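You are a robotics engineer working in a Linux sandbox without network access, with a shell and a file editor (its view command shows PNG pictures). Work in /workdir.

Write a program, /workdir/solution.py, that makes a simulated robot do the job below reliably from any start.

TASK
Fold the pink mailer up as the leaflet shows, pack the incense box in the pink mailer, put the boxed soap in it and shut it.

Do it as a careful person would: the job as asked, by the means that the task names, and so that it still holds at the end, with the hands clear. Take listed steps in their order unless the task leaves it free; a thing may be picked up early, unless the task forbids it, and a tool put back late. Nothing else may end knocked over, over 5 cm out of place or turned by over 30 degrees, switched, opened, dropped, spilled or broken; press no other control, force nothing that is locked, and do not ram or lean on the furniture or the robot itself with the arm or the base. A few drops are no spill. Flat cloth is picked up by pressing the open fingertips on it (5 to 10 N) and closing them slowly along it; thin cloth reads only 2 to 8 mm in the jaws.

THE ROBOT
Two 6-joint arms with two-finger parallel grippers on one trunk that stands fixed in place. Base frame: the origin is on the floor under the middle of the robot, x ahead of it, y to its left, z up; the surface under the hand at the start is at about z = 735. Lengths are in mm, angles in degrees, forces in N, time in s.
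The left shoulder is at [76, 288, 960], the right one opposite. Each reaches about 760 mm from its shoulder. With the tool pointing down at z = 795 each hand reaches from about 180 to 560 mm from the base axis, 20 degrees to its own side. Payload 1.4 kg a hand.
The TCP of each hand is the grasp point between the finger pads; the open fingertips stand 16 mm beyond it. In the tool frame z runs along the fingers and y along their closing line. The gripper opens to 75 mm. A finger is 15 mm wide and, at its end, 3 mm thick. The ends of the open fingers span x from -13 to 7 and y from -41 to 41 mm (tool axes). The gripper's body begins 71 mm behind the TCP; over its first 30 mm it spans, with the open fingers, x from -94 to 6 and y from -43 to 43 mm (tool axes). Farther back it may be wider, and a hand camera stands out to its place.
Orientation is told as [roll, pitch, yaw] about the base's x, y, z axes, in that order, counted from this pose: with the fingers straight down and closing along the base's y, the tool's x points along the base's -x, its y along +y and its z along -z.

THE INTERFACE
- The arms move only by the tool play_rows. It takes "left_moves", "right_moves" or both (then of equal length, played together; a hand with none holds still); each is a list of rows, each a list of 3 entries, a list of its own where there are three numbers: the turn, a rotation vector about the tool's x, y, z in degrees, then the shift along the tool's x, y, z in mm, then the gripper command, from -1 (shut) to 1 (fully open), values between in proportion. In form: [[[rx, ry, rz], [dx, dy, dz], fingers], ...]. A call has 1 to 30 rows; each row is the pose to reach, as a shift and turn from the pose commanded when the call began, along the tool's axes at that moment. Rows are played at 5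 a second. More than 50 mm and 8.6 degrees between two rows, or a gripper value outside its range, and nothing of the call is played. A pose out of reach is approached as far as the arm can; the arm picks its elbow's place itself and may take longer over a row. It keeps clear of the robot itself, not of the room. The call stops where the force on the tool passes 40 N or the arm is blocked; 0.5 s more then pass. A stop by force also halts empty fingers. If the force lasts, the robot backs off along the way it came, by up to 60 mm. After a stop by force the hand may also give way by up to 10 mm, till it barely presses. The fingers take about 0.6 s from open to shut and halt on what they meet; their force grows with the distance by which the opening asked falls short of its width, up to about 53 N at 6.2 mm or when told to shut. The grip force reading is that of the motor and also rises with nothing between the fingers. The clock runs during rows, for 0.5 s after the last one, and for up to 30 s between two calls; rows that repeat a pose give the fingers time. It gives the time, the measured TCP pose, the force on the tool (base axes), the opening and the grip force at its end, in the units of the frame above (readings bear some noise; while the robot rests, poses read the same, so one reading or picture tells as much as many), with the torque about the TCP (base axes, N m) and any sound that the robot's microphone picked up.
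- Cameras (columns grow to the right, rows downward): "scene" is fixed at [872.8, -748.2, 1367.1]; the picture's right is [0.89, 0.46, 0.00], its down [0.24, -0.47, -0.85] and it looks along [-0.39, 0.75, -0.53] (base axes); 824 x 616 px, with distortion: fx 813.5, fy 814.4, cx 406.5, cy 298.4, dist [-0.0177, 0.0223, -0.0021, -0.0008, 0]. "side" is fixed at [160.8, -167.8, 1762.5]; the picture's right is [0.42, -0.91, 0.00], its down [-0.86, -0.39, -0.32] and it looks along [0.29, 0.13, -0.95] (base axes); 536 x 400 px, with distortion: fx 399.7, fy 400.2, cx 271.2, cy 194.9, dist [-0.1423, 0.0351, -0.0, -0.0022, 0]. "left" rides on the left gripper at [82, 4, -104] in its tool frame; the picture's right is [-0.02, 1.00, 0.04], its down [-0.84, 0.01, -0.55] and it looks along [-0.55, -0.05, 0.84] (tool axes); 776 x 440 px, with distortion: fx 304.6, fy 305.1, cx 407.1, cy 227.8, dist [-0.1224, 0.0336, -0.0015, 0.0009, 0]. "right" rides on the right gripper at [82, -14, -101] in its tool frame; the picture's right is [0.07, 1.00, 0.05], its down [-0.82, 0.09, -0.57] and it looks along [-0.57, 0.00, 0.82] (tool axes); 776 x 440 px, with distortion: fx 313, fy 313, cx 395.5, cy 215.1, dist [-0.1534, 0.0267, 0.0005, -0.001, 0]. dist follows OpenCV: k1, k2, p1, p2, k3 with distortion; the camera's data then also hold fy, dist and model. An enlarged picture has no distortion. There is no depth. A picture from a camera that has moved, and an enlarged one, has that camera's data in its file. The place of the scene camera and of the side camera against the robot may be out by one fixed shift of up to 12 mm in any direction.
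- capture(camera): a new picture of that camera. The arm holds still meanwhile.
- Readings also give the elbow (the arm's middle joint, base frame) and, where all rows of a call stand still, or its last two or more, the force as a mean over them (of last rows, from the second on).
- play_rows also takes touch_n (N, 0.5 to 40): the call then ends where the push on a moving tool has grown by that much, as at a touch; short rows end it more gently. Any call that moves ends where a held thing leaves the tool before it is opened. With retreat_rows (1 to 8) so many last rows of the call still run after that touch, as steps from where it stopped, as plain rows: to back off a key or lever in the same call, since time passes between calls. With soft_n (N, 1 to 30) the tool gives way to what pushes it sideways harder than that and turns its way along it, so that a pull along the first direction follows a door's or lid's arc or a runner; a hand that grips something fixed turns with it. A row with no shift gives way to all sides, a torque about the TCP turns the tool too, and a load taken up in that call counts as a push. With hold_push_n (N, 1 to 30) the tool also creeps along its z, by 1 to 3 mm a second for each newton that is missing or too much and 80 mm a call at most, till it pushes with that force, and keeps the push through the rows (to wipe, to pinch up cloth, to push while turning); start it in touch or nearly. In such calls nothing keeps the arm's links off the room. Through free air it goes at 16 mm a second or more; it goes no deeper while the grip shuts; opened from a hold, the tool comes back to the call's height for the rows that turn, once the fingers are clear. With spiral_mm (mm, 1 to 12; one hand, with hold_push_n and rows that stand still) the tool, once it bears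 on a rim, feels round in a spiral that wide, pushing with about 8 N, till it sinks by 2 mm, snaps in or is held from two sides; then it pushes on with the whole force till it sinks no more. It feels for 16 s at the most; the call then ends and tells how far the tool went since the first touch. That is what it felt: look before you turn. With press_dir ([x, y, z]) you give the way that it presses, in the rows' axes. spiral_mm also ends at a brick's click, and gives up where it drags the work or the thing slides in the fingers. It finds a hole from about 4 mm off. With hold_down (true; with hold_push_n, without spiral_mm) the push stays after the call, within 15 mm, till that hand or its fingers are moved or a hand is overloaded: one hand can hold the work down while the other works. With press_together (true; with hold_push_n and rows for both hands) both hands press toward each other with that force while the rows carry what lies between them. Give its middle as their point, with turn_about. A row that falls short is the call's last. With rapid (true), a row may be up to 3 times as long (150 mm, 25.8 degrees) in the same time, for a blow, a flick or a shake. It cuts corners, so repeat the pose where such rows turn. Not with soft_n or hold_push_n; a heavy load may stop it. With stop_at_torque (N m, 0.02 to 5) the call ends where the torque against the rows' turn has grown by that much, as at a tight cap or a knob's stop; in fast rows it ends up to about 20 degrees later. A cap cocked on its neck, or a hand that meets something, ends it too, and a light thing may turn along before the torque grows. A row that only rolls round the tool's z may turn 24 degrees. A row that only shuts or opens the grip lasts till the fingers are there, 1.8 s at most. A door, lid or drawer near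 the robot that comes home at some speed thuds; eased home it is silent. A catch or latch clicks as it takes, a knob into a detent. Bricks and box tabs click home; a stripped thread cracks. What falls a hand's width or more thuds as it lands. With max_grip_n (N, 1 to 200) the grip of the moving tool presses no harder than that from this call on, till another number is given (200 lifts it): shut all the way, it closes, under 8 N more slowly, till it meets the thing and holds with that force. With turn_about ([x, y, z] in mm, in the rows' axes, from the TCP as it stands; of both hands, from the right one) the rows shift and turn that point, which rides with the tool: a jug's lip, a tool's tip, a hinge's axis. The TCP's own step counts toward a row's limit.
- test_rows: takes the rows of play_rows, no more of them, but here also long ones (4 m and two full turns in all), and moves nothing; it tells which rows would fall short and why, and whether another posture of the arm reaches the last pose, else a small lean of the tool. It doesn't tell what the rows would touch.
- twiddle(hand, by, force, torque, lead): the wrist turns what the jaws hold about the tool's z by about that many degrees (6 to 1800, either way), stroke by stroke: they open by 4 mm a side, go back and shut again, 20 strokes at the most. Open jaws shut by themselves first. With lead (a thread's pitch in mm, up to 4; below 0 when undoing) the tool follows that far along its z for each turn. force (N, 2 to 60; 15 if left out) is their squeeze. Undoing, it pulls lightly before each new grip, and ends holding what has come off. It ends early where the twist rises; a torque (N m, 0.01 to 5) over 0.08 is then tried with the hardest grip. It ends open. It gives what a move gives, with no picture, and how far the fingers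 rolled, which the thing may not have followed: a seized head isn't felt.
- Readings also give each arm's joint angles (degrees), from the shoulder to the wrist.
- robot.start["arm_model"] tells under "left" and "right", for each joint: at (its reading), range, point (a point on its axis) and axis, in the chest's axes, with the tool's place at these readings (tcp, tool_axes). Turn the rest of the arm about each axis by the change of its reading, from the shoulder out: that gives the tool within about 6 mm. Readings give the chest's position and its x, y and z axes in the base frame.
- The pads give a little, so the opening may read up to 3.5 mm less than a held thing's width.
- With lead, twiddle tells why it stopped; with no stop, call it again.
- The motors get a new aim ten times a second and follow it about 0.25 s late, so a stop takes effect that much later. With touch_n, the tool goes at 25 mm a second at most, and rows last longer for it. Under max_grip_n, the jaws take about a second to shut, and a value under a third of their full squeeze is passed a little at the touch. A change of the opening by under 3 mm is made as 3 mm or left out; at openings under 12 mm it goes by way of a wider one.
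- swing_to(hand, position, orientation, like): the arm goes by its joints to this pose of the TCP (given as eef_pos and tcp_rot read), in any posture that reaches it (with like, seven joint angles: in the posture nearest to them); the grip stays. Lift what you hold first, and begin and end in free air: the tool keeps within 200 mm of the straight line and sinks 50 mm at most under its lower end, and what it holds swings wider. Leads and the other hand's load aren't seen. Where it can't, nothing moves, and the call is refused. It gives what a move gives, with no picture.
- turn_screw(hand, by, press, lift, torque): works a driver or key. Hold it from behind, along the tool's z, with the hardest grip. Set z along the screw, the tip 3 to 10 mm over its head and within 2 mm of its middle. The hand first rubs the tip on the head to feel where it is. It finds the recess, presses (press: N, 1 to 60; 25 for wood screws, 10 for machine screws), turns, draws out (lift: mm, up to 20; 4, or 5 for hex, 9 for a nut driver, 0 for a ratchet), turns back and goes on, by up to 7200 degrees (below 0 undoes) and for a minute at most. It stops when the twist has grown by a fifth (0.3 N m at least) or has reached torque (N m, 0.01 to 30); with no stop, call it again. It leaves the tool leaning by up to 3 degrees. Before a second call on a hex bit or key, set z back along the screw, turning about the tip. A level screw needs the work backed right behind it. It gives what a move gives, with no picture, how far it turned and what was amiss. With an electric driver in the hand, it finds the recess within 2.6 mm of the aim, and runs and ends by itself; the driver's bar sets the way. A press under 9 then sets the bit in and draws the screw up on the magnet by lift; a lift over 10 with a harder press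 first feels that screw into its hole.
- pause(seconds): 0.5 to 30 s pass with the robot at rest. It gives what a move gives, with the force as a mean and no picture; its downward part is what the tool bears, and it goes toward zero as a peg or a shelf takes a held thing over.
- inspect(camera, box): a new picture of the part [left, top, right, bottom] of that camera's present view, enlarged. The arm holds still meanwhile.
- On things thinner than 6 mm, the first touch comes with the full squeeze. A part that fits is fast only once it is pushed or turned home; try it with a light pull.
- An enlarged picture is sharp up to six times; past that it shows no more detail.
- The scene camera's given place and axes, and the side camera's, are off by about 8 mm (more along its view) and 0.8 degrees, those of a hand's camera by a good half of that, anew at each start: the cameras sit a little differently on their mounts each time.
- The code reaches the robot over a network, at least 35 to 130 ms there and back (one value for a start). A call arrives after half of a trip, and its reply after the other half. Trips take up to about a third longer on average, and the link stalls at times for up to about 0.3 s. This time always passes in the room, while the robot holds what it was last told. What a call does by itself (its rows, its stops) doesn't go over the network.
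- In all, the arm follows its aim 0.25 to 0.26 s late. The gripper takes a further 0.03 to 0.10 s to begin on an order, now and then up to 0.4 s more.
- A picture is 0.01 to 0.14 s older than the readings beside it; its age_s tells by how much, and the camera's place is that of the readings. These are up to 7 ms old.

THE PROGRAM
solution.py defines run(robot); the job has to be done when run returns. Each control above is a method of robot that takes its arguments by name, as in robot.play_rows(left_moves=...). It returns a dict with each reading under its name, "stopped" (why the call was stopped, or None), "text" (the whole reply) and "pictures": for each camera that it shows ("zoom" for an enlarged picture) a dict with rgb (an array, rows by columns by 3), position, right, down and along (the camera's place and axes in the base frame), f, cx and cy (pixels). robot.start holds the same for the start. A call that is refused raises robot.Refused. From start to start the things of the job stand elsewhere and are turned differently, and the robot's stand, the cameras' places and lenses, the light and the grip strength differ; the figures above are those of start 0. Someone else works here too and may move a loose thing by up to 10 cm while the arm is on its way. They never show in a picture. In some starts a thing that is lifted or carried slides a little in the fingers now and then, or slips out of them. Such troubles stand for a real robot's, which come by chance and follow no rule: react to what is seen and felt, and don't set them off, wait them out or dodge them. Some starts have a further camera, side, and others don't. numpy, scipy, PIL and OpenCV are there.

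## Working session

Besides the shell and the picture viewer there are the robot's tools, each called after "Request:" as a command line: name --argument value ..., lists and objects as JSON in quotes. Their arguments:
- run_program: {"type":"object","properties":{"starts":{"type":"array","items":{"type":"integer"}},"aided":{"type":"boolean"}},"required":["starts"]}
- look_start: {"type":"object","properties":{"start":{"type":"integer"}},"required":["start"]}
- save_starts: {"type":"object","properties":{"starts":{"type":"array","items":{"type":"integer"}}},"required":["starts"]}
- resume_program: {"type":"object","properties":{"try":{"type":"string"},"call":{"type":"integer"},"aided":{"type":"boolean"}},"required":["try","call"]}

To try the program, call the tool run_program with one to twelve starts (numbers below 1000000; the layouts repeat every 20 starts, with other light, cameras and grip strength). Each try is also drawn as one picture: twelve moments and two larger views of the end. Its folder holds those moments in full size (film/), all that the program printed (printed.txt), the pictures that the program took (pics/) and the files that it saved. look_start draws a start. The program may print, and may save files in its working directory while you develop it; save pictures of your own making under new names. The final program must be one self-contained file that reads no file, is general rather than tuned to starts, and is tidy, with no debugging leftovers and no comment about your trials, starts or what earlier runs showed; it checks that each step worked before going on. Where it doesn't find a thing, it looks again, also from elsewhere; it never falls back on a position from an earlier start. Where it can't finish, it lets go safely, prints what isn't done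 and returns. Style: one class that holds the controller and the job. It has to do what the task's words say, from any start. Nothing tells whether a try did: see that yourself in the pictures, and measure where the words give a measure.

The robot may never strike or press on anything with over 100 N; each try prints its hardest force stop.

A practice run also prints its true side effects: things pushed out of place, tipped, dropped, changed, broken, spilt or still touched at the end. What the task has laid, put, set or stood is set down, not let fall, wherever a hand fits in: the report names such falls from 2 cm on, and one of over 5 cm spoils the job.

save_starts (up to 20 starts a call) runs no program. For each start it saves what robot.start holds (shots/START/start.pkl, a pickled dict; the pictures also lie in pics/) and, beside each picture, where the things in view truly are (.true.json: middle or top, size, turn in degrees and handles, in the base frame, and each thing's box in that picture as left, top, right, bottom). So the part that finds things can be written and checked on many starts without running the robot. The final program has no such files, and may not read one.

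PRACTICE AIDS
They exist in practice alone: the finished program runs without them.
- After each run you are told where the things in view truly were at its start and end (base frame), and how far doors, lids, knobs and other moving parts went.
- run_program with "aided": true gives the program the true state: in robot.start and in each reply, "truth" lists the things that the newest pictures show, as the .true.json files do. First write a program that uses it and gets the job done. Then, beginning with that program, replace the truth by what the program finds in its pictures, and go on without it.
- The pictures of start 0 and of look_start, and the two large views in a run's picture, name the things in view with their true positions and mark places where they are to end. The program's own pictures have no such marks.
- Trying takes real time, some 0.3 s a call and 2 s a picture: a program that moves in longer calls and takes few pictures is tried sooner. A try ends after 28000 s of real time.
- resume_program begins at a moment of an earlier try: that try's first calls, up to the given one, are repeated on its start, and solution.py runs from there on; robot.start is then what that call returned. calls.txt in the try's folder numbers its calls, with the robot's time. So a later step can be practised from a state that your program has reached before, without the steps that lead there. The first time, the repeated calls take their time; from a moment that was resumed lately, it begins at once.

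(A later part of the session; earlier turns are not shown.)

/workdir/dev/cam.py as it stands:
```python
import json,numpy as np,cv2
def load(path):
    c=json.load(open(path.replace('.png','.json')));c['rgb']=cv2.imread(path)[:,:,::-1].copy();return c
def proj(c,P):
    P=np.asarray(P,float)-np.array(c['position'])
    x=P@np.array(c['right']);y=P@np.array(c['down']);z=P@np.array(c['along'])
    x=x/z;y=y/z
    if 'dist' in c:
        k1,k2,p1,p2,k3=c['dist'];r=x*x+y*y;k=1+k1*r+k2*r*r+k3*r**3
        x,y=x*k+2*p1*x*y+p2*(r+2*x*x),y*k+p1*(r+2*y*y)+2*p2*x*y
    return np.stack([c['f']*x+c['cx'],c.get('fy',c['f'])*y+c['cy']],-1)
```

```bash
cd /workdir
python3 - <<'E'
import pickle,numpy as np,cv2
from scipy.spatial.transform import Rotation as Rot
np.set_printoptions(precision=1,suppress=True,linewidth=200)
R0=np.diag([-1.,1,-1])
def rpy(a): return Rot.from_euler('xyz',a,degrees=True).as_matrix()@R0
D=pickle.load(open('/workdir/runs/004_start5/log.pkl','rb'))
L=D['log']
cv2.imwrite('/tmp/a.jpg',np.vstack([np.hstack([L[i]['pic']['rgb'] for i in r]) for r in ((2,7),(23,44))])[:,:,::-1])
for h in('left','right'):
    m=D['start']['arm_model'][h];E=[]
    for l in L:
        q=np.array(l['r'][h+'_joint angles'])-m['at']
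        p=np.array(m['tcp']);R=np.array(m['tool_axes']).T
        for j in range(6,-1,-1):
            Q=Rot.from_rotvec(np.array(m['axis'][j])*q[j],degrees=True).as_matrix()
            p=Q@(p-m['point'][j])+m['point'][j];R=Q@R
        Rr=rpy(l['r'][h+'_tcp_rot'])
        e=np.r_[p+l['r']['chest position']-l['r'][h+'_eef_pos'],Rot.from_matrix(R@Rr.T).as_rotvec(degrees=True)]
        if l['cam']==h:
            c=l['pic'];E.append(np.r_[e,Rr.T@(c['position']-l['r'][h+'_eef_pos']),Rr.T@c['along']*100])
    print(np.mean(E,0),np.std(E,0))
print(L[3]['pic'].keys())
E
```

```text
[   0.2    0.     0.1   -0.    -0.    -0.    85.4    1.9 -108.4  -64.8   -8.5   75.7] [0.3 0.2 0.2 0.  0.1 0.1 0.2 0.1 0.1 0.1 0.1 0.1]
[   0.1   -0.     0.1   -0.     0.    -0.    81.5   -4.5 -104.8  -55.2    2.9   83.3] [0.2 0.2 0.2 0.1 0.1 0.1 0.2 0.2 0.1 0.1 0.1 0.1]
dict_keys(['position', 'right', 'down', 'along', 'f', 'cx', 'cy', 'fy', 'dist', 'model', 'age_s', 'rgb'])
```

View /tmp/a.jpg

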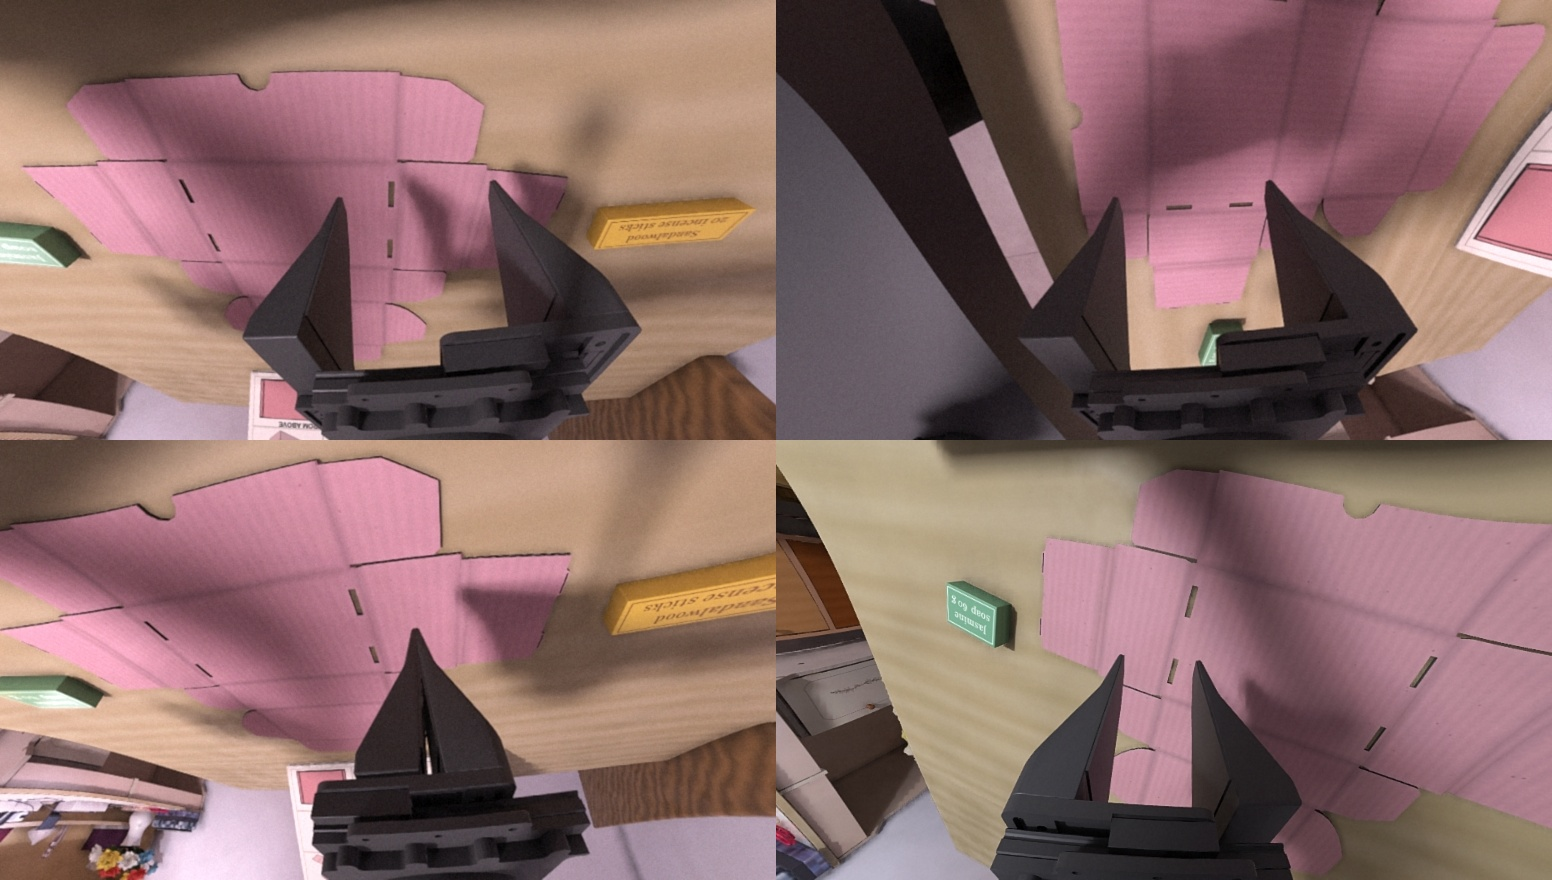

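```bash
cd /workdir; cat > dev/fit0.py <<'E'
import pickle,numpy as np,cv2,sys
from scipy.spatial.transform import Rotation as Rot
from scipy.optimize import least_squares
from scipy.ndimage import map_coordinates,gaussian_filter1d
np.set_printoptions(precision=1,suppress=True,linewidth=200)
R0=np.diag([-1.,1,-1])
def rpy(a): return Rot.from_euler('xyz',a,degrees=True).as_matrix()@R0
def rv(v): return Rot.from_rotvec(np.asarray(v,float),degrees=True).as_matrix()
def vec(R): return Rot.from_matrix(R).as_rotvec(degrees=True)
half=[[(12,-121.5),(90,-121.5)],[(92,-120.3),(120,-118.3),(145.3,-104.5),(145.3,-66)],[(147,-60),(156,-60)],[(158,-57),(224.5,-53.5),(224.5,-43)],[(224.5,-19),(224.5,19)],[(224.5,43),(224.5,53.5),(158,57)],[(156,60),(147,60)],
[(145.3,66),(145.3,104.5),(120,118.3),(92,120.3)],[(90,125.5),(100,130),(113,141),(126,156),(136.3,173),(136.3,211),(83,230)],[(77.5,238),(77.5,271),(75,281),(67,290),(56,292.5),(0,292.5)],
[(84.9,19),(84.9,43.5),(89.3,43.5),(89.3,19),(84.9,19)],[(84.9,-43.5),(84.9,-19),(89.3,-19),(89.3,-43.5),(84.9,-43.5)]]
P=[];N=[];ID=[];SEG=[];FR=[]
for ch in half:
    for a,b in zip(ch,ch[1:]):
        a=np.array(a,float);b=np.array(b,float);L=np.linalg.norm(b-a);n=max(1,int(L/3));d=(b-a)/L
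        SEG.append((a,b))
        for t in (np.arange(n)+.5)/n:
            for s in(1,-1):
                p=a+(b-a)*t;P.append([s*p[0],p[1],1.6]);N.append([s*d[1],-d[0],0]);ID.append(len(SEG)-1);FR.append(t)
P=np.array(P);N=np.array(N);ID=np.array(ID);FR=np.array(FR)
def proj(c,R,p,P):
    Q=(P-p)@R;z=np.maximum(Q[:,2],1);x=Q[:,0]/z;y=Q[:,1]/z
    r=x*x+y*y
    if 'dist' in c:
        k1,k2,p1,p2,k3=c['dist'];k=1+k1*r+k2*r*r+k3*r**3
        x,y=x*k+2*p1*x*y+p2*(r+2*x*x),y*k+p1*(r+2*y*y)+2*p2*x*y
    return np.stack([c['f']*x+c['cx'],c.get('fy',c['f'])*y+c['cy']],-1)
def fit(c,R,p):
    im=cv2.GaussianBlur(c['rgb'].astype(np.float32),(0,0),.6);h,w=im.shape[:2]
    F=im@np.array([.35,-1,.65]);V=im.sum(2)
    for rng in (40,40,25,15,8,5,4,3,3):
        u=proj(c,R,p,P);t=proj(c,R,p,P+np.cross([0,0,1],N))-u;n=np.c_[t[:,1],-t[:,0]];n/=np.linalg.norm(n,axis=1)[:,None]+1e-9
        sc=np.sum(n*(proj(c,R,p,P+N)-u),1);n*=np.sign(sc)[:,None];sc=abs(sc)
        ok=(u[:,0]>3)&(u[:,0]<w-4)&(u[:,1]>3)&(u[:,1]<h-4)&((ID<len(SEG)-8)|(rng<5))
        s=np.arange(-rng-2,rng+2.1,.5);X=u[:,None]+n[:,None]*s[None,:,None]
        f=map_coordinates(F,[X[...,1],X[...,0]],order=1,mode='nearest');v=map_coordinates(V,[X[...,1],X[...,0]],order=1,mode='nearest')
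        g=-gaussian_filter1d(f,1.5,axis=1,order=1)*2;k=np.argmax(g[:,4:-4],1)+4;i=np.arange(len(k))
        a,b,d=g[i,k-1],g[i,k],g[i,k+1];off=s[k]+.5*np.clip(.5*(a-d)/(a-2*b+d-1e-9),-1,1)
        ok&=(b>3)&(b>=a)&(b>=d)
        vo=map_coordinates(V,(u+n*(off+6)[:,None]).T[::-1],order=1,mode='nearest')
        ok&=vo>.65*v[i,k-4]
        m=(u+n*off[:,None])[ok]
        res=lambda x:np.sum((proj(c,rv(x[:3])@R,p+x[3:],P[ok])-m)*n[ok],1)
        r=least_squares(lambda x:np.r_[res(x),x*.05],np.zeros(6),loss='cauchy',f_scale=rng/6);R=rv(r.x[:3])@R;p=p+r.x[3:]
    return R,p,ok,r.fun[:-6],m,n[ok],sc[ok]
if __name__=='__main__':
  for st in (5,11,14):
    D=pickle.load(open(f'/workdir/runs/004_start{st}/log.pkl','rb'))
    m=[t for t in D['start']['truth'] if t['name']=='pink mailer'][0];o=np.array(m['centre'])-[0,0,1];B=rv([0,0,m['yaw']])
    out=[];ims=[]
    for l in D['log']:
        c=l['pic'];R=np.array([c['right'],c['down'],c['along']]).T;U,_,Vt=np.linalg.svd(R);R=U@Vt;p=c['position']
        R2,p2,ok,e,mm,n,sc=fit(c,B.T@R,B.T@(p-o))
        out.append(dict(cam=l['cam'],R=B@R2,p=B@p2+o,Rg=R,pg=p,r=l['r'],ok=ok,e=e,m=mm,n=n,sc=sc,c={k:v for k,v in c.items() if k!='rgb'},Rb=R2,pb=p2))
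        if st==5 and l['cam']!='right':
            tcp=np.array(l['r'].get(l['cam']+'_eef_pos',p));dR=B@R2@R.T
            print(l['cam'],ok.sum(),'%.2f'%np.median(abs(e)),vec(dR),dR@(tcp-p)+B@p2+o-tcp)
    pickle.dump((D['start'],out),open(f'/tmp/cal{st}.pkl','wb'))
E
time python3 dev/fit0.py
```

```text
scene 408 0.21 [-0.1  0.3 -0.3] [11.1 14.3 -1.2]
side 543 0.18 [-0.1  0.3 -0.5] [ 1.9  1.5 -3.3]
left 470 0.21 [-1.7 -1.4  1.8] [-1.  -7.8 -3.9]
left 341 0.20 [-1.7 -1.3  1.9] [-1.4 -8.  -4.9]
left 451 0.24 [-1.6 -1.3  1.6] [-2.3 -8.9 -4.5]
left 365 0.17 [-2.3 -0.5  1.4] [-5.6 -8.3 -6.2]
left 394 0.23 [-2.4 -1.1  1.5] [-7.8 -7.  -8.7]
left 294 0.21 [-2.1 -0.7  1.9] [ -8.4  -5.2 -10.9]
left 317 0.29 [-2.3 -0.5  1.2] [-8.9 -1.1 -6.4]
left 196 0.22 [-2.7 -0.6  1.6] [ -7.7   1.2 -10.5]
left 214 0.21 [-1.8 -0.8  1.5] [-8.1 -4.7 -9.4]
left 237 0.17 [-2.1 -0.4  1.6] [ -8.1  -3.1 -10.1]
left 282 0.30 [-2.  -1.4  1.7] [-7.8 -5.4 -9.3]
left 373 0.20 [-1.5 -1.1  1.5] [-5.4 -4.7 -4.2]
left 387 0.20 [-2.5 -0.6  0.7] [-4.9 -6.8 -2.1]
left 402 0.19 [-2.4 -0.8  0.8] [-5.9 -8.4 -2.5]
left 334 0.18 [-1.8 -0.9  1.2] [-3.5 -8.7 -1.2]
left 354 0.20 [-1.5 -1.1  1.3] [-1.9 -7.6 -1. ]
left 365 0.20 [-2.4 -0.9  1.3] [-1.7 -9.2 -4. ]
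left 292 0.23 [-1.3 -0.9  1.4] [ 1.9 -6.  -0.3]
left 330 0.18 [-2.5 -0.7  1.4] [ 1.  -6.7 -2.9]
left 363 0.19 [-2.5 -0.8  0.9] [-2.5 -8.9 -0. ]
left 296 0.16 [-2.3 -1.2  1.3] [-3.7 -9.9 -5.5]
left 394 0.21 [-2.  -1.3  1.3] [-2.3 -8.7 -2.4]
real	0m15.107s
user	0m14.848s
sys	0m0.324s
```

```bash
cd /workdir; cat > dev/cal0.py <<'E'
from fit0 import *
J=[0,1,3,4,5,6]
def chain(m,q):
    R=np.eye(3);t=np.zeros(3);ax=[];pt=[]
    for j,a in zip(J,q):
        A=np.array(m['axis'][j]);Pn=np.array(m['point'][j])
        ax.append(R@A);pt.append(R@Pn+t)
        Q=rv(A*(a-m['at'][j]));t=t+R@(Pn-Q@Pn);R=R@Q
    return R@np.array(m['tool_axes']).T,R@m['tcp']+t,np.array(ax),np.array(pt)
def grav(m,q):
    R,p,ax,pt=chain(m,q)
    ms=[(1,1.3,(pt[1]+pt[2])/2),(2,1.0,(pt[2]+pt[3])/2),(3,.45,pt[4]),(4,.35,pt[5]),(5,.7,p+R@[-44,0,-90])]
    return np.array([sum(M*9.81e-3*ax[j]@np.cross(c-pt[j],[0,0,-1]) for k,M,c in ms if k>=j) for j in range(6)])
segs={}
for st in (5,11,14):
    S,out=pickle.load(open(f'/tmp/cal{st}.pkl','rb'))
    for o in out[2:]:
        for i,e,sc,fr in zip(ID[o['ok']],o['e'],o['sc'],FR[o['ok']]):
            if sc>1: segs.setdefault(i,[]).append((-e/sc,fr))
    out=[o for o in out[2:] if o['ok'].sum()>150 and np.median(abs(o['e']))<.4]
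    for o in out:
        h=o['cam'];m=S['arm_model'][h];o['q']=np.array(o['r'][h+'_joint angles'])[J];o['g']=grav(m,o['q'])
        R,p,_,_=chain(m,o['q']);p=p+[0,0,960];o['Rc']=R.T@o['Rg'];o['pc']=R.T@(o['pg']-p)
    for mode in (0,1,2):
        def res(x):
            E=[]
            for o in out:
                h=o['cam'];y=x[6:30] if h=='left' else x[30:]
                R,p,_,_=chain(S['arm_model'][h],o['q']+y[:6]+(mode>0)*y[12:18]*o['g']+(mode>1)*y[18:24]*np.tanh(o['g']/.05));p=p+[0,0,960]
                Rc=R@rv(y[6:9])@o['Rc'];pc=p+R@(o['pc']+y[9:12])
                Q=rv(x[:3]);Rm=Q@o['R'];pm=Q@(o['p']-[400,0,735])+[400,0,735]+x[3:6]
                d=Rm@Rc.T
                E.append(np.r_[d@(p-pc)+pm-p,vec(d)*3])
            return np.array(E)
        pr=1/np.r_[.05,.05,.5,1,1,1,np.tile(np.r_[[2]*6,[.7]*3,[4]*3,[.5]*6,[.5]*6],2)]
        r=least_squares(lambda x:np.r_[res(x).ravel(),x*pr*.5],np.zeros(54),loss='soft_l1',max_nfev=8)
        E=res(r.x);print(st,mode,len(out),'rms',np.sqrt((E**2).mean(0)).round(2).tolist(),'max',abs(E).max(0))
        if mode==2:
            with np.printoptions(precision=2): print(r.x[:6]);print(r.x[6:].reshape(2,24))
for i in sorted(segs):
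    a=np.array(segs[i]);print(SEG[i][0],SEG[i][1],len(a),[round(float(np.median(a[m,0])),1) for m in (a[:,1]<=.5,a[:,1]>=.5) if m.any()],end='; ')
E
cd dev; time python3 cal0.py
```

```text
5 0 44 rms [0.62, 0.56, 0.46, 0.36, 0.41, 0.42] max [1.5 1.6 1.4 0.7 1.2 0.8]
5 1 44 rms [0.55, 0.52, 0.35, 0.33, 0.26, 0.42] max [1.5 1.3 0.9 0.9 0.5 0.9]
5 2 44 rms [0.66, 0.56, 0.49, 0.44, 0.34, 0.39] max [1.5 1.3 1.  1.1 0.8 1. ]
[-0.07  0.96  0.36  1.33 -0.14  0.21]
[[-0.14 -0.56  0.45 -2.07 -1.05  2.86  0.01 -0.2   0.93  0.35 -1.71  0.14  0.    0.1  -0.01  0.15  0.12  0.    0.   -0.46  0.39  0.06  0.14  0.  ]
 [ 0.52 -0.31  0.25 -1.87  0.25 -0.59  0.19  0.17  0.43 -1.52 -0.44  0.6  -0.    0.11 -0.1   0.14  0.06 -0.   -0.   -0.26  0.21  0.14  0.04 -0.  ]]
11 0 44 rms [1.66, 1.82, 1.51, 0.74, 0.53, 0.52] max [4.3 4.2 4.  2.4 1.2 1. ]
11 1 44 rms [1.63, 1.76, 0.93, 0.73, 0.44, 1.54] max [4.3 4.5 2.7 2.4 1.2 2.9]
11 2 44 rms [1.49, 1.64, 0.85, 0.64, 0.4, 1.02] max [4.  4.1 2.3 2.4 1.1 2.1]
[-0.    0.85 -0.47  0.36 -0.13 -0.24]
[[ 0.44 -0.25  0.26 -0.48  1.27  2.61  0.27 -0.27 -0.91 -1.9  -0.81 -0.16  0.    0.12 -0.2   0.37 -0.1  -0.    0.   -0.23  0.25 -0.32  0.09 -0.  ]
 [ 0.73 -0.7  -0.04 -0.56  1.31 -1.13 -0.51  0.27 -0.81  1.77 -0.16 -0.31  0.    0.09  0.06  0.56  0.02  0.    0.   -0.64 -0.03  0.11  0.1   0.  ]]
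14 0 42 rms [1.59, 1.21, 0.9, 0.55, 0.54, 0.59] max [3.5 2.5 1.8 1.2 1.7 1.5]
14 1 42 rms [2.57, 2.83, 1.78, 3.83, 1.66, 4.06] max [8.3 7.3 3.7 6.2 3.7 4.9]
14 2 42 rms [2.55, 2.84, 1.76, 3.77, 1.62, 4.07] max [7.9 7.3 3.9 6.4 3.6 4.9]
[ 0.   -0.08 -0.27 -0.02  0.01 -0.03]
[[-0.19 -0.03  0.03  0.06  0.16  0.08 -0.08 -0.01 -0.09  0.01  0.   -0.02  0.   -0.1   0.19  0.05 -0.02 -0.    0.   -0.03  0.03  0.06 -0.06 -0.  ]
 [-0.1  -0.    0.04  0.13  0.11 -0.14  0.06  0.08 -0.1   0.01 -0.02 -0.02 -0.   -0.08  0.18  0.05 -0.01 -0.    0.   -0.    0.04  0.08 -0.03 -0.  ]]
[  12.  -121.5] [  90.  -121.5] 3512 [0.2, 0.3]; [  92.  -120.3] [ 120.  -118.3] 1056 [-0.5, -0.4]; [ 120.  -118.3] [ 145.3 -104.5] 901 [-0.3, -0.3]; [ 145.3 -104.5] [145.3 -66. ] 953 [0.1, 0.0]; [147. -60.] [156. -60.] 397 [0.6, 0.6]; [158. -57.] [224.5 -53.5] 2290 [-0.3, -0.1]; [224.5 -53.5] [224.5 -43. ] 121 [0.2, 0.2]; [224.5 -19. ] [224.5  19. ] 438 [0.0, -0.0]; [224.5  43. ] [224.5  53.5] 85 [-0.0, -0.0]; [224.5  53.5] [158.  57.] 769 [0.2, -0.1]; [156.  60.] [147.  60.] 129 [0.9, 0.9]; [145.3  66. ] [145.3 104.5] 792 [-0.1, -0.1]; [145.3 104.5] [120.  118.3] 216 [-0.1, -0.1]; [120.  118.3] [ 92.  120.3] 186 [-0.0, -0.1]; [ 90.  125.5] [100. 130.] 68 [-0.2, -0.2]; [100. 130.] [113. 141.] 161 [0.1, 0.4]; [113. 141.] [126. 156.] 183 [0.2, -0.2]; [126. 156.] [136.3 173. ] 197 [-0.3, -0.2]; [136.3 173. ] [136.3 211. ] 376 [-0.2, -0.2]; [136.3 211. ] [ 83. 230.] 172 [-0.1, -0.2]; [ 77.5 238. ] [ 77.5 271. ] 190 [0.2, 0.1]; [ 77.5 271. ] [ 75. 281.] 47 [0.1, 0.1]; [ 75. 281.] [ 67. 290.] 56 [0.1, -0.0]; [ 67. 290.] [ 56.  292.5] 11 [0.1, 0.3]; [ 56.  292.5] [  0.  292.5] 99 [0.2, 0.2]; [84.9 19. ] [84.9 43.5] 792 [-0.1, -0.1]; [84.9 43.5] [89.3 43.5] 27 [-0.1, -0.1]; [89.3 43.5] [89.3 19. ] 873 [0.1, 0.1]; [89.3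 19. ] [84.9 19. ] 37 [0.0, 0.0]; [ 84.9 -43.5] [ 84.9 -19. ] 806 [-0.0, -0.1]; [ 84.9 -19. ] [ 89.3 -19. ] 82 [-0.4, -0.4]; [ 89.3 -19. ] [ 89.3 -43.5] 844 [0.1, 0.1]; [ 89.3 -43.5] [ 84.9 -43.5] 50 [0.4, 0.4]; 
real	0m34.761s
user	0m40.372s
sys	0m0.096s
```

```bash
cd /workdir/dev; sed -n '1,13p' cal0.py > cal1.py; cat >> cal1.py <<'E'
def gn(f,x,n=3):
    for _ in range(n):
        r=f(x);Jm=np.array([(f(x+1e-3*e)-r)/1e-3 for e in np.eye(len(x))]).T;x=x-np.linalg.lstsq(Jm,r,rcond=None)[0]
    return x
for st in (5,11,14):
    S,out=pickle.load(open(f'/tmp/cal{st}.pkl','rb'))
    for a,o in zip(out[1:],out[2:]):
        h=o['cam'];m=S['arm_model'][h];o['q']=np.array(o['r'][h+'_joint angles'])[J];o['g']=grav(m,o['q']);o['d']=o['q']-np.array(a['r'][h+'_joint angles'])[J]
        R,p,_,_=chain(m,o['q']);p=p+[0,0,960];o['Rc']=R.T@o['Rg'];o['pc']=R.T@(o['pg']-p)
    out=[o for o in out[2:] if o['ok'].sum()>150 and np.median(abs(o['e']))<.4]
    for mode in (0,1,2):
        def res(x):
            E=[]
            for o in out:
                h=o['cam'];y=x[6:30] if h=='left' else x[30:]
                R,p,_,_=chain(S['arm_model'][h],o['q']+y[:6]+y[12:18]*o['g']+(mode>0)*y[18:24]*np.tanh(o['d']/.7));p=p+[0,0,960]
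                Rc=R@rv(y[6:9])@o['Rc'];pc=p+R@(o['pc']+y[9:12])
                Q=rv(x[:3]*[mode<2,mode<2,1]);Rm=Q@o['R'];pm=Q@(o['p']-[400,0,735])+[400,0,735]+x[3:6]
                d=Rm@Rc.T
                E.append(np.r_[d@(p-pc)+pm-p,vec(d)*3])
            return np.array(E)
        pr=1/np.r_[1,1,.5,1,1,1,np.tile(np.r_[[2]*6,[.7]*3,[4]*3,[.5]*6,[.5]*6],2)]
        x=gn(lambda x:np.r_[res(x).ravel(),x*pr*.4],np.zeros(54),2)
        E=res(x);print(st,mode,len(out),'rms',np.sqrt((E**2).mean(0)).round(2).tolist(),'max',abs(E).max(0))
        if mode>=1:
            with np.printoptions(precision=2):
                print(x[:6])
                if mode==2:print(x[6:].reshape(2,24))
E
time python3 cal1.py
```

```text
5 0 44 rms [0.52, 0.45, 0.33, 0.24, 0.21, 0.4] max [1.3 1.2 0.7 0.7 0.6 0.9]
5 1 44 rms [0.4, 0.29, 0.28, 0.21, 0.21, 0.22] max [0.9 1.1 0.6 0.5 0.4 0.6]
[-0.24  0.73  0.39  4.84 -0.61 -1.39]
5 2 44 rms [0.46, 0.28, 0.52, 0.32, 0.27, 0.39] max [1.2 0.9 1.2 1.  0.6 1. ]
[ 0.    0.    0.39  6.94 -0.02  2.01]
[[-0.34 -1.14  1.35 -2.6  -0.36  1.73  0.02 -0.19  0.08  0.58 -4.03 -0.13 -0.    0.13 -0.16  0.39  0.47 -0.   -0.11 -0.02 -0.    0.   -0.03 -0.01]
 [ 0.35 -1.05 -0.12 -2.19  0.67 -0.42  0.18  0.3  -0.02 -2.   -1.06  3.56  0.    0.09  0.03  0.53  0.27  0.   -0.09  0.01 -0.   -0.04 -0.05 -0.02]]
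11 0 44 rms [0.66, 0.77, 0.37, 0.4, 0.3, 0.39] max [1.3 1.7 1.3 1.8 0.9 0.7]
11 1 44 rms [0.39, 0.32, 0.39, 0.35, 0.3, 0.25] max [1.2 1.  1.4 1.7 1.  0.8]
[-0.01  0.74 -0.43  1.   -2.43 -1.33]
11 2 44 rms [0.42, 0.35, 0.53, 0.44, 0.33, 0.41] max [1.2 0.9 1.4 1.7 0.9 1. ]
[ 0.    0.   -0.43  3.71 -2.63  1.76]
[[ 0.67 -1.27  1.13 -1.61  1.86  3.32  0.31  0.02 -0.34 -4.94 -0.29 -0.02  0.    0.13 -0.18  0.34 -0.01 -0.   -0.17  0.    0.03 -0.   -0.04 -0.02]
 [ 0.46 -0.84  0.03 -1.27  1.73 -1.65 -0.59  0.1  -0.21  4.61  0.35 -4.27 -0.    0.07  0.03  0.42  0.04 -0.   -0.09 -0.    0.   -0.06 -0.04 -0.01]]
14 0 42 rms [0.69, 0.66, 0.45, 0.37, 0.42, 0.42] max [1.6 1.8 1.6 0.7 1.6 1.2]
14 1 42 rms [0.45, 0.41, 0.39, 0.33, 0.41, 0.23] max [1.  1.  1.4 0.7 1.6 0.6]
[-0.01  0.78 -0.63 -9.34 -1.24 -2.16]
14 2 42 rms [0.52, 0.47, 0.65, 0.47, 0.44, 0.43] max [1.1 1.2 1.6 1.4 1.8 1. ]
[ 0.    0.   -0.64 -6.59 -1.58  0.96]
[[ 0.57 -0.68  0.76  0.5   1.53  1.71  0.26 -0.39 -0.2   1.69 -0.11 -7.92 -0.    0.08 -0.06  0.39  0.31  0.   -0.13 -0.    0.02 -0.03 -0.03 -0.04]
 [-0.03 -0.29 -0.23  1.12  0.86 -1.02 -0.12  0.   -0.19  4.66  0.85 -5.3   0.    0.04  0.11  0.48 -0.36 -0.   -0.16 -0.02  0.   -0.02 -0.05 -0.  ]]
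real	0m9.843s
user	0m11.645s
sys	0m0.096s
```

```bash
cd /workdir
cd dev; sed -n '1,13p' cal0.py > cal2.py; cat >> cal2.py <<'E'
for st in (5,14,11):
  D=pickle.load(open(f'/workdir/runs/004_start{st}/log.pkl','rb'))
  for h in ('left','right'):
    m=D['start']['arm_model'][h];A=[];b=[]
    for a,l in zip(D['log'][1:],D['log'][2:]):
        if l['cam']!=h: continue
        q=np.array(l['r'][h+'_joint angles'])[J];d=q-np.array(a['r'][h+'_joint angles'])[J]
        R,p,ax,pt=chain(m,q);Jm=np.r_[np.cross(ax,p-pt).T*np.pi/180,ax.T];Ji=np.linalg.inv(Jm)
        e=np.r_[l['r'][h+'_eef_pos']-l['p'][h],vec(rpy(l['r'][h+'_tcp_rot'])@l['R'][h].T)]
        if abs(e[3:]).max()>2.4: break
        g=grav(m,q)
        A.append(np.c_[np.diag(-np.tanh(d)),np.diag(g),Ji[:,:3]]);b.append(Ji@e)
    if len(b)<12: continue
    A=np.vstack(A);b=np.hstack(b);x=np.linalg.solve(A.T@A+1e-3*np.eye(15),A.T@b)
    with np.printoptions(precision=2):print(st,h,len(b)//6,x,(b-A@x).reshape(-1,6).std(0))
E
python3 cal2.py; cat > /tmp/a.py <<'E'
import sys;sys.path.insert(0,'/workdir/dev')
from cam import *
import glob
ims=[]
for s in range(20):
    z=[t for t in json.load(open(f'/workdir/shots/{s}/pics/000_scene.true.json'))['things'] if 'mailer' in t['name'] and 'centre' in t][0]['centre'][2]-1
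    c=load(f'/workdir/shots/{s}/pics/000_side.png')
    y,x=np.meshgrid(np.arange(525,-525,-3.),np.arange(900,90,-3.))
    m=proj(c,np.stack([x,y,0*x+z],-1)).astype(np.float32)
    im=cv2.remap(c['rgb'],m[...,0],m[...,1],cv2.INTER_CUBIC)
    for X in (200,300,600,700): im[int((900-X)/3),::3]=(0,255,255)
    im[::3,175]=(0,255,255);cv2.putText(im,str(s),(3,20),0,.7,(255,255,255),2)
    ims.append(im)
cv2.imwrite('/tmp/a.jpg',np.vstack([np.hstack(ims[i*5:i*5+5]) for i in range(4)])[:,:,::-1])
E
python3 /tmp/a.py
```

```text
5 right 22 [ 0.2   0.37  0.28  0.25  0.25  0.24  0.   -0.04  0.07  0.2   0.86 -0.01  0.79  1.09 -0.22] [0.11 0.22 0.27 0.27 0.16 0.19]
14 right 22 [ 0.17  0.41  0.12  0.27  0.91  0.23  0.    0.1  -0.07  0.36 -5.87 -0.04 -0.75 -0.87 -3.38] [0.13 0.34 0.44 0.38 0.47 0.25]
11 right 20 [ 0.18  0.28 -0.12 -0.01  0.78  0.21  0.    0.2  -0.32 -0.05 -3.8  -0.19 -4.32 -3.62 -1.44] [0.2  0.64 1.02 0.83 0.4  0.22]
```

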